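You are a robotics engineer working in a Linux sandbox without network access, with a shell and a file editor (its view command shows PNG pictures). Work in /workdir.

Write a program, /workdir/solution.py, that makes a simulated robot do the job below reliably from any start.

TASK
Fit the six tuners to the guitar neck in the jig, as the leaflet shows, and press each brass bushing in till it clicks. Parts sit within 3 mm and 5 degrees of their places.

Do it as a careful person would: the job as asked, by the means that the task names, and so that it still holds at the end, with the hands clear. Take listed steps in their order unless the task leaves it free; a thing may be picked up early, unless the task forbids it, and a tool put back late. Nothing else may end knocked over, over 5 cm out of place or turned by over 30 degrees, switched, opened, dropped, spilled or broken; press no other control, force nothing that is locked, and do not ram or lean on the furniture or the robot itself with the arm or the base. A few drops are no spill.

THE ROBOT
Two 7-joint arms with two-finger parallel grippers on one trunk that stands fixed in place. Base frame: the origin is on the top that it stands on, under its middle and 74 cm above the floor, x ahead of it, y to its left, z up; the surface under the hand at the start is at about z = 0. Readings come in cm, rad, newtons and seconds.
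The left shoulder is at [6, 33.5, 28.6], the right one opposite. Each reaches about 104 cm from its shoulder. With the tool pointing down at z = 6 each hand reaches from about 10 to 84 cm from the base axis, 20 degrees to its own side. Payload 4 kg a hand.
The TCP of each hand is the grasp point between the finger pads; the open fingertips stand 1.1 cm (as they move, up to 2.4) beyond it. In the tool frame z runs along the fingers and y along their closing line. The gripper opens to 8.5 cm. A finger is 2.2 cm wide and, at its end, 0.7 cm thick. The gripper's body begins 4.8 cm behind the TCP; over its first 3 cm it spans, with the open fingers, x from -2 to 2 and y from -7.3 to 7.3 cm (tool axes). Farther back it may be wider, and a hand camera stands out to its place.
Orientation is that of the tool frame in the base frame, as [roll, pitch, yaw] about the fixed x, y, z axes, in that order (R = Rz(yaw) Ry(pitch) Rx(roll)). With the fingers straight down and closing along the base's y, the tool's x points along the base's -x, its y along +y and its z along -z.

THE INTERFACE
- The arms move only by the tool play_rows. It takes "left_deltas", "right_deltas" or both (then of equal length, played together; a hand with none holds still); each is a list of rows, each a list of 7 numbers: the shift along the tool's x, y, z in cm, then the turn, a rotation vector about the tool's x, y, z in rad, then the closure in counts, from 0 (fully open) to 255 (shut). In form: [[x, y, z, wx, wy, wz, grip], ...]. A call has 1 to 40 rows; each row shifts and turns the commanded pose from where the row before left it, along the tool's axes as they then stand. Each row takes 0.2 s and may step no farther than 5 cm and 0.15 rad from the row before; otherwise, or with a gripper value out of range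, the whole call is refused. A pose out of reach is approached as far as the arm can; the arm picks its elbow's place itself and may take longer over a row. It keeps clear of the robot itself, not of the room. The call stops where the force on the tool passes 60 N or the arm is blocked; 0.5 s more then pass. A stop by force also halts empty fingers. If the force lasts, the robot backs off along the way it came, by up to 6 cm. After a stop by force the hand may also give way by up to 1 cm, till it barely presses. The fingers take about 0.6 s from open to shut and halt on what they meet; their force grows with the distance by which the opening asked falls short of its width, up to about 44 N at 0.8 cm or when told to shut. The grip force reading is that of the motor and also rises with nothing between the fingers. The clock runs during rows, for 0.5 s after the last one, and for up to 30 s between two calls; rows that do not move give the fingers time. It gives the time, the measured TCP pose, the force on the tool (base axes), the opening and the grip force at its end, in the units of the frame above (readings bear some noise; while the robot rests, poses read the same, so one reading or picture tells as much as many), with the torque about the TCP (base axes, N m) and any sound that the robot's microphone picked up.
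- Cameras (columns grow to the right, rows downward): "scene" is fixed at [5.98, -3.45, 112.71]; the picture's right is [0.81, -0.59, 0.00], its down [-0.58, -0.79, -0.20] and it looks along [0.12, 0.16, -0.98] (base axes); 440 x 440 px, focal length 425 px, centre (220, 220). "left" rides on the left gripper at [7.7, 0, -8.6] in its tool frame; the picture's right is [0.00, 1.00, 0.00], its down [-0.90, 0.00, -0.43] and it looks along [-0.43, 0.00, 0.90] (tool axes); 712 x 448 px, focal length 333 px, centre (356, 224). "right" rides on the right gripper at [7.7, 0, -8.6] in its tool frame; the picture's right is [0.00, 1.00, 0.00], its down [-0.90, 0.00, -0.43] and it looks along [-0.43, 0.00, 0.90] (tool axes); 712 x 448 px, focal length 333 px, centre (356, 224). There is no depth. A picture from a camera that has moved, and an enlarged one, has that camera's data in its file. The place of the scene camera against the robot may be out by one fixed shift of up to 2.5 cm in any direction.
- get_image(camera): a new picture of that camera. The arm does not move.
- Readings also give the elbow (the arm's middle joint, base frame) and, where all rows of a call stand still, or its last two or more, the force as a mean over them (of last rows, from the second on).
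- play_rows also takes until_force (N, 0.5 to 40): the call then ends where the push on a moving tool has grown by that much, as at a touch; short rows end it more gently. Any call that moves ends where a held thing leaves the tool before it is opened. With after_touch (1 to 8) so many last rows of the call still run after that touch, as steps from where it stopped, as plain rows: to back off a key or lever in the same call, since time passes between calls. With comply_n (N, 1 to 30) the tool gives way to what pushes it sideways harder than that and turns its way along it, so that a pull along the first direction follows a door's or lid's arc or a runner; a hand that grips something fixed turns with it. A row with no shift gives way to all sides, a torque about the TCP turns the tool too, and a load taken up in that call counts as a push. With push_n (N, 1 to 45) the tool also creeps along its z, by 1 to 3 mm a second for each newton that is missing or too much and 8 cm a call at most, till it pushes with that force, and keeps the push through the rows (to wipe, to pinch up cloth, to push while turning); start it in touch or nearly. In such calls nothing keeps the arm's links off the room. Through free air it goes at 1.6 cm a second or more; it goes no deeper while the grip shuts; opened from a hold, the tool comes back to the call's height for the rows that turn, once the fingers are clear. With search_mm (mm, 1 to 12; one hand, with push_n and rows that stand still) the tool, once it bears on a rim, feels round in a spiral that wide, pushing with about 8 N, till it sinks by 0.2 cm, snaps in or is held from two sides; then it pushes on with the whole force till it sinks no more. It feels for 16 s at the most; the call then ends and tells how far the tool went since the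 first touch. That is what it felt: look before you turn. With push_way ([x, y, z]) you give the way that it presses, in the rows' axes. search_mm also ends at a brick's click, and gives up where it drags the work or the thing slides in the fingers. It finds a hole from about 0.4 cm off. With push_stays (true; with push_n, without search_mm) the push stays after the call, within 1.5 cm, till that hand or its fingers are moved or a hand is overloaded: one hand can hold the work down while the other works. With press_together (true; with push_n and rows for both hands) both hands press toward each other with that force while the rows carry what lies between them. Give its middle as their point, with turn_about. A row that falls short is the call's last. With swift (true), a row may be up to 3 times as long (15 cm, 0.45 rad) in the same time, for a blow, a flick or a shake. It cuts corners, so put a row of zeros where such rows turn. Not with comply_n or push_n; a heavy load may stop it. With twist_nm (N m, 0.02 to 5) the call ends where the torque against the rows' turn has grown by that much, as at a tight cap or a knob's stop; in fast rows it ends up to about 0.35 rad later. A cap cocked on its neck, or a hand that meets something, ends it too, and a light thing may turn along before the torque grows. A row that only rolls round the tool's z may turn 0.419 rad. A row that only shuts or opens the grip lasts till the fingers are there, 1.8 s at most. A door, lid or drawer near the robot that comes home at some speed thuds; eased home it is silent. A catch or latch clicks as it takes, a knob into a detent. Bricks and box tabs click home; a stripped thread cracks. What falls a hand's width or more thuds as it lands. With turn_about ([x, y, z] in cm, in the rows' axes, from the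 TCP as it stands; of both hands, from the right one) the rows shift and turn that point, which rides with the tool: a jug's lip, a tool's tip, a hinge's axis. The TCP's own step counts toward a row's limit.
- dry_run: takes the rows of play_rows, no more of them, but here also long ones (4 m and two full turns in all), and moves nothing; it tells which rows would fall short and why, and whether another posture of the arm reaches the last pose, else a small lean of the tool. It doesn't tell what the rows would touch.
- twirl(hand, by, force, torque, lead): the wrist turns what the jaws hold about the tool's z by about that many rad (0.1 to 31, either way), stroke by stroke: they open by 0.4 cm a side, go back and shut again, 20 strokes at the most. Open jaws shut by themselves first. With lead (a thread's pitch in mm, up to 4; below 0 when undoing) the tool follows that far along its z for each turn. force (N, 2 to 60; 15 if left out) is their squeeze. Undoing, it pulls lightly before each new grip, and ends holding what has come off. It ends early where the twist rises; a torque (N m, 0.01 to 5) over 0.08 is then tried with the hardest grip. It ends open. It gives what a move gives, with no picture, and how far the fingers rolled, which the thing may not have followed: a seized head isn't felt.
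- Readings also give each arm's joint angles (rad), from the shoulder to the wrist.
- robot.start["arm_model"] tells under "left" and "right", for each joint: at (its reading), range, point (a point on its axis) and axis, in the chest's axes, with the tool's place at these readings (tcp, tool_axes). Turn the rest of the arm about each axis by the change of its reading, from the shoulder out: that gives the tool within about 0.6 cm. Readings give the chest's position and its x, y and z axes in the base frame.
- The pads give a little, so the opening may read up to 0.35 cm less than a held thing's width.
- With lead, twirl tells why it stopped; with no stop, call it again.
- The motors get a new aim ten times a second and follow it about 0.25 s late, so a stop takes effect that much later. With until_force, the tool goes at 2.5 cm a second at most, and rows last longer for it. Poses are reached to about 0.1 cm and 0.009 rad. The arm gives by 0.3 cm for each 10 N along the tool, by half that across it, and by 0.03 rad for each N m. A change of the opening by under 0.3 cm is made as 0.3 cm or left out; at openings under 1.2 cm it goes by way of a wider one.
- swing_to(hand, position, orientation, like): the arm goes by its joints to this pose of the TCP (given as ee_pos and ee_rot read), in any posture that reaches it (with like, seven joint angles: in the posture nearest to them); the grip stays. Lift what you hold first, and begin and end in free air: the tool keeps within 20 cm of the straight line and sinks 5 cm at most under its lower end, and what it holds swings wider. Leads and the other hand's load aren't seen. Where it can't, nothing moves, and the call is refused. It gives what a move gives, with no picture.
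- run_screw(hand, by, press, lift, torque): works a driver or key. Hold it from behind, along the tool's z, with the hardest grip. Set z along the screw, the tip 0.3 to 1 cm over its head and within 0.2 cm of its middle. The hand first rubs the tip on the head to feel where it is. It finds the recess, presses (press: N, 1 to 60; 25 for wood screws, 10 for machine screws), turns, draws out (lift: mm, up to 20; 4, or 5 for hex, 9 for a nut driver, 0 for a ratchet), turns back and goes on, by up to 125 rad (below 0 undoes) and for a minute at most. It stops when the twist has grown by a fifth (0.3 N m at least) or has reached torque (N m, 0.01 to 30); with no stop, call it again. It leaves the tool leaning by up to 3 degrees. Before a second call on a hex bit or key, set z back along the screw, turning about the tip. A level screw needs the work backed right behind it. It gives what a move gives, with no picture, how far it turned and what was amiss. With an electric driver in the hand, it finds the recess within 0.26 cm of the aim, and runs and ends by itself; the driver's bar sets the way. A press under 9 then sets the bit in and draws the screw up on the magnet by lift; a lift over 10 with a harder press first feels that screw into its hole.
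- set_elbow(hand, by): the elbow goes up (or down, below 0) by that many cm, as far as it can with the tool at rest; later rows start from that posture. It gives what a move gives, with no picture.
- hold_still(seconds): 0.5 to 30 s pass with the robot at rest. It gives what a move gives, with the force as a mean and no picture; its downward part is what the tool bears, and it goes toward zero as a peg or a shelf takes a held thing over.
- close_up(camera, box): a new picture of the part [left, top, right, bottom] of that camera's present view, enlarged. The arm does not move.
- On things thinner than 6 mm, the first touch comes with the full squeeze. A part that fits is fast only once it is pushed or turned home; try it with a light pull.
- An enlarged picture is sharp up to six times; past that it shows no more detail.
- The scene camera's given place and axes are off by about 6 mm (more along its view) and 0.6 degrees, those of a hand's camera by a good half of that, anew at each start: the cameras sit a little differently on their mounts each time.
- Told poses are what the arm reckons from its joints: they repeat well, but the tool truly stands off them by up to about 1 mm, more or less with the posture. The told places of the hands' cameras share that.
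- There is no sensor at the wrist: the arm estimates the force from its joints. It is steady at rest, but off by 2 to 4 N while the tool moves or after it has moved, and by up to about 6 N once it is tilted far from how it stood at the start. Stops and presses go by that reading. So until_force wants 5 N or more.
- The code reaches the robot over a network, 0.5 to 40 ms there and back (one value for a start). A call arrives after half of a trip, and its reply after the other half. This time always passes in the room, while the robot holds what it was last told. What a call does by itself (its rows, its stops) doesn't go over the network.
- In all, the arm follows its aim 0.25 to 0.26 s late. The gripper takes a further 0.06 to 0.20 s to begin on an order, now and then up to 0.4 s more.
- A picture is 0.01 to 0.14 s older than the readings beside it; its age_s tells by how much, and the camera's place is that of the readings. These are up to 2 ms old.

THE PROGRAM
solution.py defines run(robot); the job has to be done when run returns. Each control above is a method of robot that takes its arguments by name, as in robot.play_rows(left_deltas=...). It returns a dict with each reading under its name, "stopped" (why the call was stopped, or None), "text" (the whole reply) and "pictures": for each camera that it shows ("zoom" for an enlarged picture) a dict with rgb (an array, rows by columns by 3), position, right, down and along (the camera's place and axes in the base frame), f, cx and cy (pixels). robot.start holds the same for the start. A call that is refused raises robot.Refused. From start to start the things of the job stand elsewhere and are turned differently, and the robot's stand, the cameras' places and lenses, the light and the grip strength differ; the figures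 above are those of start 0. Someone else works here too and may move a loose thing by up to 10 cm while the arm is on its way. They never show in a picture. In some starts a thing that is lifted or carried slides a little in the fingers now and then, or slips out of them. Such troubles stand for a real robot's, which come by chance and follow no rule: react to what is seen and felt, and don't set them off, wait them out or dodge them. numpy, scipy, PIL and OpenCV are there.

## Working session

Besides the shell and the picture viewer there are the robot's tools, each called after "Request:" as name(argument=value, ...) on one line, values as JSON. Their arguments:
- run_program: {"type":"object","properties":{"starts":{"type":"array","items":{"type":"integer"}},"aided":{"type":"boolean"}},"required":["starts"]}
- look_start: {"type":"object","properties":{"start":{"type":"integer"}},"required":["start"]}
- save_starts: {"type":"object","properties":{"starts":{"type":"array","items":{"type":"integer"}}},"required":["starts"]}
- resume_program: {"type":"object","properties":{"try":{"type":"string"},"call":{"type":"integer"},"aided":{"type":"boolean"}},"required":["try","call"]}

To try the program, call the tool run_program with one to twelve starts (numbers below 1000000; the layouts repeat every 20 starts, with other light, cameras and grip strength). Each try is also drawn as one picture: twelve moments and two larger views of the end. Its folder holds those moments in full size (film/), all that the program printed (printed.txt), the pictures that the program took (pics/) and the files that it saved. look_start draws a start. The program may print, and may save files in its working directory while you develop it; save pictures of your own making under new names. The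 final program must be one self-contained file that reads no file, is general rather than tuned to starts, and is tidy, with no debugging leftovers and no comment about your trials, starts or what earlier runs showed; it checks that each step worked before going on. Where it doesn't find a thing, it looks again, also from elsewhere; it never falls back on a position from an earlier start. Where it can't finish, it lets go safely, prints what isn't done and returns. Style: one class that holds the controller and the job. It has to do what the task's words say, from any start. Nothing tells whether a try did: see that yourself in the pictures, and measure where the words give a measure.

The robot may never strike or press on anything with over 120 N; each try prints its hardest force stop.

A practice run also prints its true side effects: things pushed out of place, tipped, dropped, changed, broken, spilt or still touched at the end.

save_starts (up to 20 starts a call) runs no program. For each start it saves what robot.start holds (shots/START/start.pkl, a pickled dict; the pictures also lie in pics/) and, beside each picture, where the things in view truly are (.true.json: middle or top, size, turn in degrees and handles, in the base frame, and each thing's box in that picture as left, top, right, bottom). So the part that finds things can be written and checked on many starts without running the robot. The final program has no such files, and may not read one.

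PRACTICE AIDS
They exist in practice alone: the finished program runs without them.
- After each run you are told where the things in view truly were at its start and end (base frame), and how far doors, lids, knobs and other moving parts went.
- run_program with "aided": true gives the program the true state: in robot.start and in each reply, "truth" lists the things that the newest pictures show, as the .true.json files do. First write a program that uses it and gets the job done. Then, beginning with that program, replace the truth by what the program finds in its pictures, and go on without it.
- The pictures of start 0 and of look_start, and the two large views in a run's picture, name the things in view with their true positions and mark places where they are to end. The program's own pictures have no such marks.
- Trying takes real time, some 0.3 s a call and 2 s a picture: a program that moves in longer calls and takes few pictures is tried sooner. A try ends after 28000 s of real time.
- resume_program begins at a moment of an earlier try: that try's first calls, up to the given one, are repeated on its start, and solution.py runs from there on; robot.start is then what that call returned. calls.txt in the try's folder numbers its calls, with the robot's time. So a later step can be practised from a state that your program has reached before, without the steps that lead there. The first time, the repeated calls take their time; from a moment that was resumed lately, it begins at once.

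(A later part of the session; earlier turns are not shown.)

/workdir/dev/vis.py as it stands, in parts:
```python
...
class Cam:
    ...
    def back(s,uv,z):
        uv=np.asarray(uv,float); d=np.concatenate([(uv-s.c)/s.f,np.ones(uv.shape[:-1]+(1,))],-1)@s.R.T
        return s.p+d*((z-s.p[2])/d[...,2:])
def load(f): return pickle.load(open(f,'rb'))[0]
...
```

View /workdir/pics/a.png

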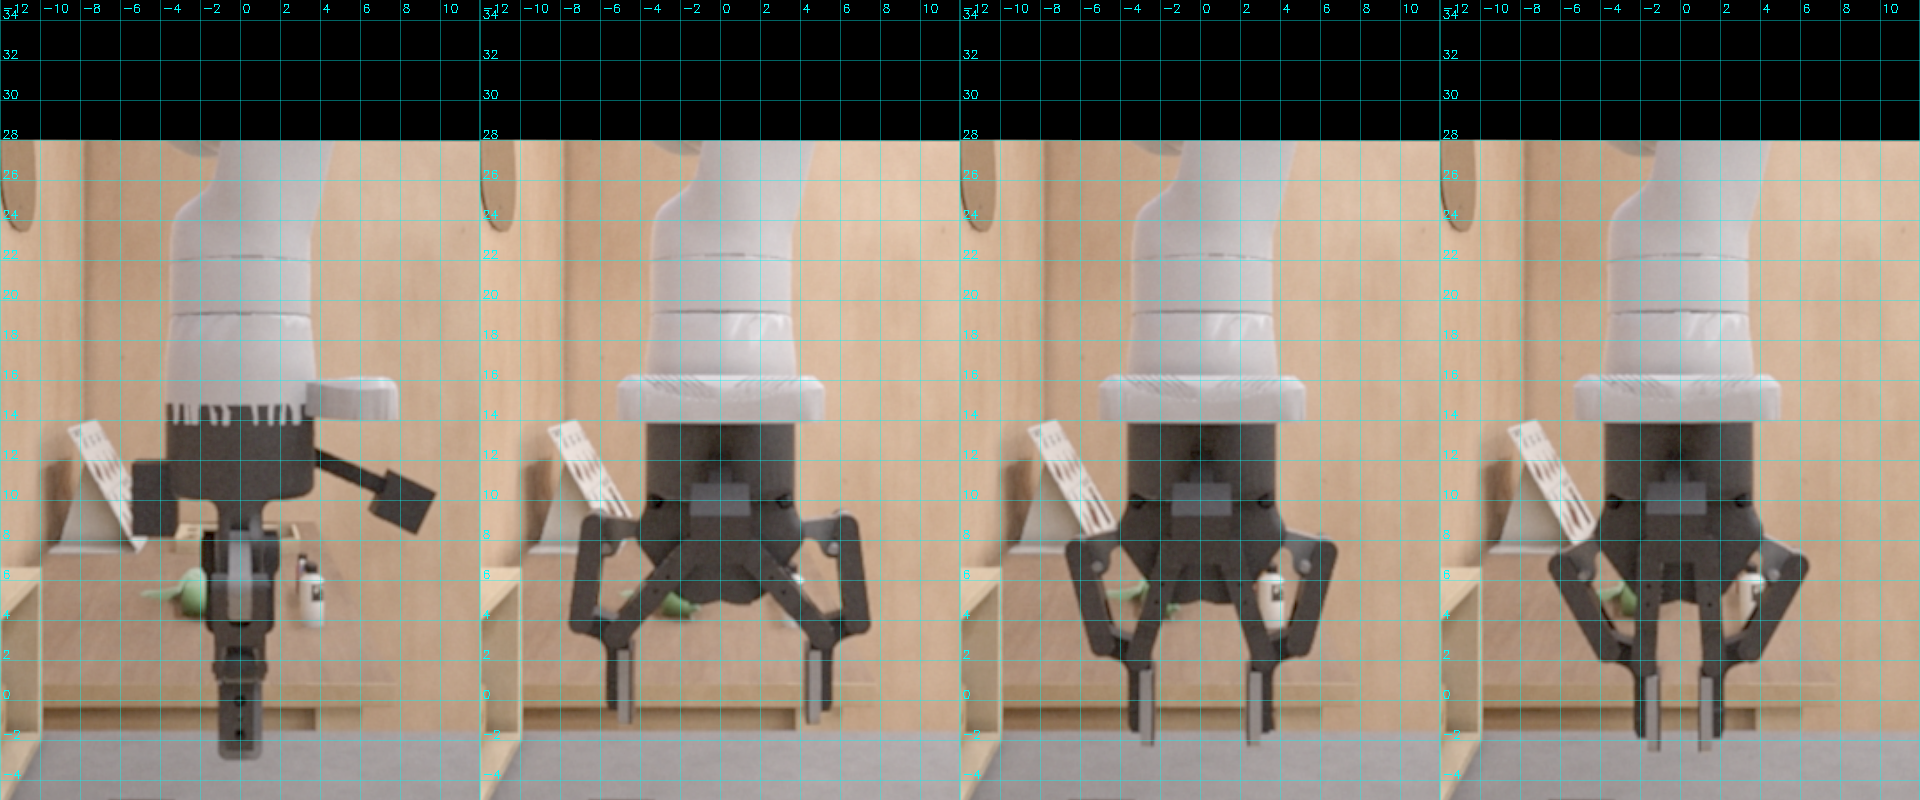

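```bash
cd /workdir; python3 - <<'E'
import sys,json; sys.path.insert(0,'dev')
from vis import *
np.set_printoptions(precision=2,suppress=True)
def ray(c,uv):
    d=c.R@np.r_[(np.array(uv)-c.c)/c.f,1]; return c.p,d/np.linalg.norm(d)
def tri(*rs):
    A=sum(np.eye(3)-np.outer(d,d) for p,d in rs); b=sum((np.eye(3)-np.outer(d,d))@p for p,d in rs); return np.linalg.solve(A,b)
def ony(r,y=0): p,d=r; return p+d*(y-p[1])/d[1]
c=[Cam(load(f'runs/007_start0/trunk{i}_f.pkl')) for i in range(3)]
print(tri(ray(c[0],(331,218)),ray(c[2],(332,196)),ray(c[1],(308,234))))
for uv in ((371,248),(411,447),(414,277),(366,172),(366,200)): print(uv,ony(ray(c[1],uv)))
print(c[0].back([354,166],0),c[0].back([322,180],0),c[0].back([92,129],0),c[2].back([145,185],0))
a=Cam(load('runs/007_start0/all0_f.pkl')); 
for n,uv,z in (('strip',(308,101),.8),('strip',(502,127),.8),('board',(149,151),1.2),('board',(627,219),1.2),('leaf',(260,360),.2),('leaf',(468,360),.2),('shelf',(641,354),0),('pin',(166,157),3.2),('pin',(165,208),3.2)): print(n,a.back(uv,z))
print(ony(ray(a,(236,447)),-21.3),ony(ray(a,(528,447)),20.7))
h=Cam(load('runs/006_start0/heel0.pkl')); h1=Cam(load('runs/006_start0/heel1.pkl'))
for n,u0,u1 in (('blk',(317,114),(311,594-448)),('blk',(504,114),(523,594-448)),('blk',(317,413),(319,843-448)),('blk',(503,413),(496,843-448)),('pin',(414,132),(421,652-448)),('pin',(413,397),(409,862-448)),('board',(269,96),(254,530-448)),('board',(269,425),(275,816-448)),('screw',(563,135),(590,574-448))):
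    print(n,tri(ray(h,u0),ray(h1,u1)))
E
```

```text
[ 6.82  2.47 10.84]
(371, 248) [-0.49  0.   10.39]
(411, 447) [-4.57  0.   30.03]
(414, 277) [-8.17  0.   11.47]
(366, 172) [-0.08  0.   -2.57]
(366, 200) [0.09 0.   2.97]
[3.92 0.2  0.  ] [1.41 4.59 0.  ] [ 9.8  30.81  0.  ] [ 3.69 29.14  0.  ]
strip [ 20.87 -14.58   0.8 ]
strip [24.52 12.39  0.8 ]
board [ 27.89 -36.45   1.2 ]
board [37.35 29.42  1.2 ]
leaf [ 57.1  -21.46   0.2 ]
leaf [57.14  7.8   0.2 ]
shelf [56.41 32.32  0.  ]
pin [ 29.12 -32.97   3.2 ]
pin [ 35.84 -33.1    3.2 ]
[ 62.72 -21.3   10.08] [75.19 20.7  -8.49]
blk [ 28.6  -35.05   3.08]
blk [ 28.59 -30.08   3.11]
blk [ 36.48 -35.02   3.34]
blk [ 36.44 -30.06   3.37]
pin [ 29.26 -32.55   4.62]
pin [ 35.74 -32.58   4.76]
board [ 27.81 -36.55   1.15]
board [ 37.3  -36.5    1.39]
screw [ 28.93 -28.04   1.36]
```

```bash
cd /workdir
mkdir -p dev/parts; cat > dev/parts/10_head.py <<'E'
"""Fit six tuners to a guitar neck in its jig and press the six bushings home.

Lengths are in cm, angles in rad, poses are 4 x 4 matrices in the base frame.
The jig and the neck share one frame: its origin lies under the middle pair of
posts, x runs toward the tip of the head and z is up.  A tuner's origin is under
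its post, with the knob toward -x; a bushing's is at the end of its barrel.
"""
from types import SimpleNamespace as Record

import cv2
import numpy as np
from scipy.ndimage import gaussian_filter1d
from scipy.optimize import least_squares
from scipy.spatial import ConvexHull
from scipy.spatial.transform import Rotation

HANDS = ("left", "right")
OTHER = {"left": "right", "right": "left"}
UP = np.array([0.0, 0.0, 1.0])
FULL_OPENING = 8.52
CAMERA_IN_TOOL = np.array([7.7, 0.0, -8.6])
CAMERA_PITCH = 0.4445

POSTS = ((-4.0, 2.22), (0.0, 2.02), (4.0, 1.82))
NEST_FLOOR, NEST_TOP = 2.2, 2.7
TUNER_BODY, TUNER_HEIGHT = 1.0, 3.8
NECK_SEAT = NEST_FLOOR + TUNER_BODY
HEAD_TOP, BOARD_TOP = 1.4, 2.6
NUT, HEEL, SCALE_LENGTH = -10.5, -57.6, 64.8
BARREL, BUSHING_HEIGHT = 0.7, 1.1
STRIP_SIZE = (27.0, 3.6, 0.8)
SHELF_SIZE = (37.8, 19.5, 16.8)
LEAFLET_WIDTH, LEAFLET_LENGTH, LEAFLET_LEAN = 42.0, 30.5, 0.52


class Setback(Exception):
    """A step did not work out; the caller may look again and retry."""


# ---------------------------------------------------------------- geometry

def shift(x=0.0, y=0.0, z=0.0):
    pose = np.eye(4)
    pose[:3, 3] = x, y, z
    return pose


def spin(x=0.0, y=0.0, z=0.0):
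    pose = np.eye(4)
    pose[:3, :3] = Rotation.from_rotvec([x, y, z]).as_matrix()
    return pose


def inverse(pose):
    return np.linalg.inv(pose)


def carry(pose, points):
    return np.asarray(points, float) @ pose[:3, :3].T + pose[:3, 3]


def unit(vectors):
    return vectors / np.maximum(np.linalg.norm(vectors, axis=-1, keepdims=True), 1e-9)


def heading(pose):
    return np.arctan2(pose[1, 0], pose[0, 0])


def tilt(pose):
    return np.arccos(np.clip(pose[2, 2], -1, 1))


def wrap(angle):
    return (angle + np.pi) % (2 * np.pi) - np.pi


def turn_between(first, second):
    """Rotation vector from the first pose to the second, in the first one's axes."""
    return Rotation.from_matrix(first[:3, :3].T @ second[:3, :3]).as_rotvec()


def distance(first, second):
    return np.linalg.norm(first[:3, 3] - second[:3, 3])


def pointing_down(yaw, lean=0.0):
    """Tool orientation; at yaw 0 the camera is on the -x side, and a lean raises it."""
    return spin(z=yaw) @ spin(y=np.pi + lean)


def camera_over(target, reach, yaw, slant=0.0):
    """Tool pose whose camera looks at the target from that far, slanted off the vertical."""
    return (shift(*target) @ pointing_down(yaw, -slant) @ shift(z=-reach)
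            @ spin(y=CAMERA_PITCH) @ shift(*-CAMERA_IN_TOOL))


def fingertip(opening):
    """How far the fingertips stand beyond the TCP."""
    return 2.41 - 5.7 + np.sqrt(5.7 ** 2 - (opening / 2 - 0.61) ** 2)


def block(pose, low, high, radius=0.0):
    """An obstacle: a box between two corners in the given frame, grown by a radius."""
    low, high = np.array(low, float), np.array(high, float)
    return pose @ shift(*(low + high) / 2), (high - low) / 2, radius


def capsule(first, second, radius):
    along = np.array(second, float) - first
    pose = shift(*first) @ spin(z=np.arctan2(along[1], along[0])) @ spin(y=np.arccos(unit(along)[2]))
    return block(pose, (0, 0, 0), (0, 0, np.linalg.norm(along)), radius)


def gaps(points, radii, blocks):
    """Distance from each ball to the nearest of the blocks."""
    flat = points.reshape(-1, 3)
    nearest = np.full(len(flat), 99.0)
    for pose, half, radius in blocks:
        out = np.abs((flat - pose[:3, 3]) @ pose[:3, :3]) - half
        away = np.sqrt((np.maximum(out, 0) ** 2).sum(1)) + np.minimum(out.max(1), 0)
        nearest = np.minimum(nearest, away - radius)
    return nearest.reshape(points.shape[:-1]) - radii


def hand_balls(opening):
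    """The hand as balls (x, y, z, radius) in the tool frame, margins included."""
    tip, half = fingertip(opening), opening / 2
    balls = [(0, 0, -z, 4.6) for z in (12, 15, 18, 21)] + [(0, 0, -z, 5.2) for z in (25, 28)]
    balls += [(-4.2, 0, -9.3, 2.2), (-4.2, 0, -11, 2.2), (8.1, 0, -9.9, 2.5), (5.3, 0, -11.6, 1.6)]
    balls += [(5.8, y, -15.1, 2.7) for y in (-3, 0, 3)]
    for side in (-1, 1):
        balls += [(x, side * (half + 0.35), tip - 0.35, 0.36) for x in (-0.75, 0, 0.75)]
        balls += [(x, side * (half + 0.65), tip - z, 0.75) for x in (-0.5, 0.5) for z in (1.25, 2.2, 3.2)]
        lower = np.array([0, side * (half + 2.3), tip - 5.2, 1.7])
        upper = np.array([0, side * (5.3 + 0.08 * opening), -6.7 - 0.2 * opening, 1.7])
        balls += [(0, side * (half + 0.9), tip - 4.8, 1.7), lower, (lower + upper) / 2, upper]
        balls += [(0, side * 1.8, -7.3, 2.7)]
    return np.array(balls, float)


# -------------------------------------------------------------- kinematics

def read_arm(start, hand):
    model = start["arm_model"][hand]
    chest = shift(*start["chest position"])
    chest[:3, :3] = np.array(start["chest axes"]).T
    tool = shift(*model["tcp"])
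    tool[:3, :3] = Rotation.from_matrix(np.array(model["tool_axes"]).T).as_matrix()
    arm = Record(at=np.array(model["at"]), limits=np.array(model["range"]), tool=chest @ tool,
                 points=carry(chest, model["point"]), axes=unit(np.array(model["axis"]) @ chest[:3, :3].T))
    arm.upright, arm.joints, arm.signs = (item[0] for item in forward(arm, np.zeros((1, 7))))
    return arm


def forward(arm, postures):
    """Tool poses, joint places and joint axes for rows of joint angles."""
    pose = np.tile(np.eye(4), (len(postures), 1, 1))
    points, axes = [], []
    for angles, point, axis in zip((postures - arm.at).T, arm.points, arm.axes):
        points.append(pose[:, :3, :3] @ point + pose[:, :3, 3])
        axes.append(pose[:, :3, :3] @ axis)
        step = np.tile(np.eye(4), (len(postures), 1, 1))
        step[:, :3, :3] = Rotation.from_rotvec(angles[:, None] * axis).as_matrix()
        step[:, :3, 3] = point - step[:, :3, :3] @ point
        pose = pose @ step
    return pose @ arm.tool, np.stack(points, 1), np.stack(axes, 1)


def follow(arm, postures, goal, rounds=4):
    """Change the postures as little as possible to bring the tool to the goal; keep those that get there."""
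    for _ in range(rounds):
        poses, points, axes = forward(arm, postures)
        jacobian = np.concatenate([np.cross(axes, poses[:, None, :3, 3] - points) / 100, axes], 2)
        turn = Rotation.from_matrix(goal[:3, :3] @ poses[:, :3, :3].transpose(0, 2, 1)).as_rotvec()
        error = np.concatenate([(goal[:3, 3] - poses[:, :3, 3]) / 100, turn], 1)[..., None]
        gram = jacobian.transpose(0, 2, 1) @ jacobian + 2e-5 * np.eye(6)
        postures = postures + (jacobian @ np.linalg.solve(gram, error))[..., 0]
    miss = np.linalg.norm(forward(arm, postures)[0][:, :3, 3] - goal[:3, 3], axis=1)
    inside = (postures > arm.limits[:, 0] + 0.04) & (postures < arm.limits[:, 1] - 0.04)
    return postures, inside.all(1) & (miss < 0.1)


def postures_for(arm, goal):
    """Joint angles that reach the goal, over a range of elbow places."""
    shoulder = arm.joints[1]
    upper, fore, hand = np.diff([*arm.joints[1::2, 2], arm.upright[2, 3]])
    line = carry(goal, (0, 0, -hand)) - shoulder
    span = np.linalg.norm(line)
    if not 20 < span < upper + fore - 1:
        return np.zeros((0, 7))
    line /= span
    bend = np.arccos((span ** 2 - upper ** 2 - fore ** 2) / (2 * upper * fore))
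    rise = np.arccos((upper ** 2 + span ** 2 - fore ** 2) / (2 * upper * span))
    above = unit(UP - line[2] * line)
    swivel = np.radians([1, -12, 12, -25, 25, -40, 40, -55, 55])[:, None]
    out = np.cos(swivel) * above + np.sin(swivel) * np.cross(line, above)
    along, hinge = np.cos(rise) * line + np.sin(rise) * out, np.cross(out, line)
    elbow = Rotation.from_matrix(np.stack([np.cross(hinge, along), hinge, along], 2))
    wrist = (elbow * Rotation.from_euler("y", bend)).inv() * Rotation.from_matrix((goal @ arm.upright.T)[:3, :3])
    seeds = np.column_stack([ball_angles(elbow), np.full(len(swivel), bend), ball_angles(wrist)])
    for first in (0, 4):
        flipped = seeds.copy()
        flipped[:, first:first + 3] = flipped[:, first:first + 3] * (1, -1, 1) + (np.pi, 0, np.pi)
        seeds = np.vstack([seeds, flipped])
    seeds[:, ::2] *= np.sign(arm.signs[::2, 2])
    seeds = wrap(seeds)
    seeds = seeds[(np.abs(seeds[:, 2]) < 1.7) & (np.abs(seeds[:, 4]) < 2.0)]
    if not len(seeds):
        return seeds
    postures, good = follow(arm, seeds, goal)
    return postures[good]


def ball_angles(rotations):
    """Angles about z, y and z that make up the rotations."""
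    m = rotations.as_matrix()
    return np.column_stack([np.arctan2(m[:, 1, 2], m[:, 0, 2]), np.arccos(np.clip(m[:, 2, 2], -1, 1)),
                            np.arctan2(m[:, 2, 1], -m[:, 2, 0])])


def strain(postures):
    """How awkward postures are: twisted, near a joint's end or near a singularity."""
    q = np.abs(postures)
    return (q[..., 2] ** 2 + 0.5 * q[..., 4] ** 2 + 0.5 * (postures[..., 5] < 0)
            + 4 * np.maximum(0, q[..., 6] - 2.6) + 5 * np.maximum(0, q[..., 3] - 2.35)
            + 4 * np.maximum(0, 0.3 - q[..., 5]) + 3 * np.maximum(0, 0.6 - q[..., 3])
            + 3 * np.maximum(0, q[..., 5] - 1.8))


E
cat > dev/parts/40_motion.py <<'E'
    # ------------------------------------------------------------ readings

    def tool(self, hand):
        pose = shift(*self.reading[hand + "_ee_pos"])
        pose[:3, :3] = Rotation.from_euler("xyz", self.reading[hand + "_ee_rot"]).as_matrix()
        return pose

    def posture(self, hand):
        return np.array(self.reading[hand + "_joint angles"], float)

    def opening(self, hand):
        return self.reading[hand + "_opening"]

    def command(self, control, **arguments):
        """Run one of the robot's controls and return why it stopped early, if it did."""
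        try:
            self.reading = getattr(self.robot, control)(**arguments)
        except self.robot.Refused as reason:
            raise Setback(f"{control} was refused: {reason}") from None
        self.clicks += "click" in self.reading["text"]
        return self.reading["stopped"]

    # ----------------------------------------------------------- obstacles

    def robot_blocks(self, hand, other=None):
        """The trunk, both arms' bases and the other arm, in its present or the given posture."""
        blocks = [block(np.eye(4), (0, 0, 0), (0, 0, 3.5), 5.0),
                  block(np.eye(4), (-11, -2.7, 7), (7, 2.7, 11), 0.7),
                  capsule((-0.5, 0, 10), (-19, 0, 100), 2.7),
                  block(np.eye(4), (-30, -12, 88), (0, 12, 115))]
        for arm in self.arms.values():
            blocks.append(capsule(arm.joints[0] * (1, 1, 0), arm.joints[1], 6.0))
        other = self.posture(OTHER[hand]) if other is None else other
        (tool,), (joints,), _ = forward(self.arms[OTHER[hand]], other[None])
        reach = self.opening(OTHER[hand]) / 2 + 1.5
        return blocks + [capsule(joints[1], joints[3], 7.0), capsule(joints[3], joints[5], 6.5),
                         capsule(joints[5], carry(tool, (0, 0, -12)), 6.0),
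                         block(tool, (-5, -7, -16), (9.5, 7, -3), 1.0),
                         block(tool, (-1.1, -reach, -3), (1.1, reach, 2.4), 1.0)]

    def room_blocks(self, without=None):
        """Everything known to stand on the bench."""
        blocks = [block(np.eye(4), (-200, -200, -50), (200, 200, 0))] + self.furniture
        if self.jig is not None:
            blocks += placed_blocks(self.jig, JIG_BLOCKS)
        if self.strip is not None:
            blocks += placed_blocks(self.strip, STRIP_BLOCKS)
        for part in self.parts:
            if part is not without and part.pose is not None and part is not self.held:
                blocks += placed_blocks(part.pose, part.kind.blocks)
        return blocks

    def moving_balls(self, hand, opening=None):
        """The hand and what it holds, as balls in the tool frame."""
        balls = hand_balls(self.opening(hand) if opening is None else opening)
        if self.held is not None and self.held.hand == hand:
            load = self.held.kind.balls
            balls = np.vstack([balls, np.column_stack([carry(self.held.in_hand, load[:, :3]), load[:, 3]])])
        return balls

    def clearance(self, hand, postures, balls, blocks):
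        """For each posture, the least distance of hand and arm from the blocks."""
        tools, joints, _ = forward(self.arms[hand], postures)
        points = np.einsum("nij,kj->nki", tools[:, :3, :3], balls[:, :3]) + tools[:, None, :3, 3]
        links = [joints[:, 3] + share * (joints[:, 5] - joints[:, 3]) for share in np.linspace(0, 1, 6)]
        links += [joints[:, 3] + share * (joints[:, 1] - joints[:, 3]) for share in (0.16, 0.32, 0.48, 0.64)]
        radii = np.r_[balls[:, 3], np.linspace(7.5, 6, 6), np.full(4, 7.0)]
        return gaps(np.concatenate([points, np.stack(links, 1)], 1), radii, blocks).min(1)

    def best_posture(self, hand, goals, balls, blocks, room=1.0, near=None):
        """Cost and joint angles at the first goal, from which the later goals lie in straight, clear reach."""
        arm = self.arms[hand]
        postures = along = postures_for(arm, goals[0])
        if not len(postures):
            return None
        cost = strain(postures) + 0.12 * np.abs(postures - (self.posture(hand) if near is None else near)).max(1)
        good = self.clearance(hand, postures, balls, blocks) > room
        for goal in goals[1:]:
            along, reached = follow(arm, along, goal)
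            good &= reached & (self.clearance(hand, along, balls[:4], blocks) > 0)
            cost += strain(along)
        if not good.any():
            return None
        best = np.argmin(np.where(good, cost, np.inf))
        return cost[best], postures[best]

    # -------------------------------------------------------------- motion

    def route(self, hand, goal):
        """Postures that lead to the goal without touching anything."""
        arm, start = self.arms[hand], self.posture(hand)
        balls, blocks = self.moving_balls(hand), self.room_blocks() + self.robot_blocks(hand)
        ends = self.clearance(hand, np.array([start, goal]), balls, blocks)

        def clear(first, second):
            count = int(np.abs(second - first) @ (40, 40, 30, 30, 18, 18, 3 + np.abs(balls[:, 0]).max() / 3)) + 3
            postures = np.linspace(first, second, count)
            points = forward(arm, postures)[0][:, :3, 3]
            needed = np.minimum(1.2, np.min([end - 0.15 + 0.1 * np.linalg.norm(points - tool[:3, 3], axis=1)
                                             for end, tool in zip(ends, tools)], axis=0))
            return (self.clearance(hand, postures, balls, blocks) > needed).all()

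        def raised(posture, tool, by):
            postures, good = follow(arm, posture[None], shift(*by) @ tool, 8)
            return postures[0] if good[0] else posture

        tools = forward(arm, np.array([start, goal]))[0]
        if clear(start, goal):
            return [goal]
        random = np.random.default_rng(0)
        lifts = [(0, 0, z) for z in (3, 7, 12, 20, 28)]
        lifts += [random.uniform((-15, -15, 0), (15, 15, 30)) for _ in range(12)]
        outward = [start] + [q for q in (raised(start, tools[0], by) for by in lifts) if clear(start, q)]
        inward = [goal] + [q for q in (raised(goal, tools[1], by) for by in lifts) if clear(q, goal)]
        pairs = sorted(np.ndindex(len(outward), len(inward)), key=lambda pair: sum(pair) + max(pair))
        for i, j in pairs[1:40]:
            if clear(outward[i], inward[j]):
                return outward[i:i + bool(i)] + inward[j:j + bool(j)] + [goal]
        for _ in range(250):
            i, j = random.integers(len(outward)), random.integers(len(inward))
            via = outward[i] + random.random(7) * (inward[j] - outward[i]) + random.normal(0, 0.3, 7)
            via = np.clip(via, arm.limits[:, 0] + 0.1, arm.limits[:, 1] - 0.1)
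            upright = forward(arm, via[None])[0][0, 2, 2] < -0.5
            if upright and clear(outward[i], via) and clear(via, inward[j]):
                return outward[i:i + bool(i)] + [via] + inward[j:j + bool(j)] + [goal]
        raise Setback(f"no clear way for the {hand} arm")

    def swing(self, hand, goal):
        """Go by the joints, in pieces short enough to stay on the checked way."""
        ends = np.array([self.posture(hand), goal])
        if np.abs(ends[1] - ends[0]).max() < 0.004:
            return
        tools = forward(self.arms[hand], np.linspace(*ends, 9))[0]
        points = tools[:, :3, 3]
        stray = np.linalg.norm(points - np.linspace(points[0], points[-1], 9), axis=1).max()
        if stray > 10 or points[:, 2].min() < points[[0, -1], 2].min() - 3:
            self.swing(hand, ends.mean(0))
            self.swing(hand, goal)
            return
        stopped = self.command("swing_to", hand=hand, position=points[-1].tolist(), like=goal.tolist(),
                               orientation=Rotation.from_matrix(tools[-1, :3, :3]).as_euler("xyz").tolist())
        if stopped:
            raise Setback(stopped)

    def travel(self, hand, goal):
        for posture in self.route(hand, goal):
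            self.swing(hand, posture)

    def reach(self, hand, goals):
        """Bring the hand to the handiest of the poses that it can get to."""
        balls, blocks = self.moving_balls(hand), self.room_blocks() + self.robot_blocks(hand)
        options = [self.best_posture(hand, [goal], balls, blocks, 1.5) for goal in goals]
        for _, posture in sorted(filter(None, options), key=lambda option: option[0])[:3]:
            try:
                return self.travel(hand, posture)
            except Setback as reason:
                print(f"{hand} hand: {reason}")
        raise Setback(f"the {hand} hand cannot get there")

    def glide(self, hand, goal, pace=2.0, **options):
        """Move straight to the goal, by so many cm a row; return why it stopped early, if it did."""
        pose = self.tool(hand)
        way, turn = goal[:3, 3] - pose[:3, 3], turn_between(pose, goal)
        count = int(min(40, 1 + max(np.linalg.norm(way) / pace, np.linalg.norm(turn) / min(0.12, 0.06 * pace))))
        rows = []
        for _ in range(count):
            rows.append([*(way @ pose[:3, :3] / count).tolist(), *(turn / count).tolist(), self.closure[hand]])
            pose = pose @ spin(*turn / count)
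        return self.command("play_rows", **{hand + "_deltas": rows}, **options)

    def rest(self, hand, rows, **options):
        return self.command("play_rows", **{hand + "_deltas": [[0] * 6 + [self.closure[hand]]] * rows}, **options)

    def set_opening(self, hand, opening):
        self.closure[hand] = int(np.clip(round((FULL_OPENING - opening) * 30), 0, 255))
        return self.rest(hand, 2)

    def parking(self, hand):
        """Posture that keeps an idle arm out to its own side."""
        side = 1 if hand == "left" else -1
        bearing = (0 if self.jig is None else self.bench_heading()) + side * 1.45
        posture = np.array([wrap(bearing) * np.sign(self.arms[hand].signs[0, 2]), -0.15, 0, 2.05, 0, 1.24, 0])
        posture[6] = np.clip(self.posture(hand)[6], -2.0, 2.0)
        return posture

    def park(self, hand):
        if np.abs(self.posture(hand) - self.parking(hand)).max() > 0.3:
            self.travel(hand, self.parking(hand))

    def bench_heading(self):
        """The direction across the jig that leads away from the robot."""
        across = self.jig[:2, 1] * np.sign(self.jig[:2, 1] @ self.jig[:2, 3])
        return np.arctan2(across[1], across[0])

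E
```

```text
(no output)
```

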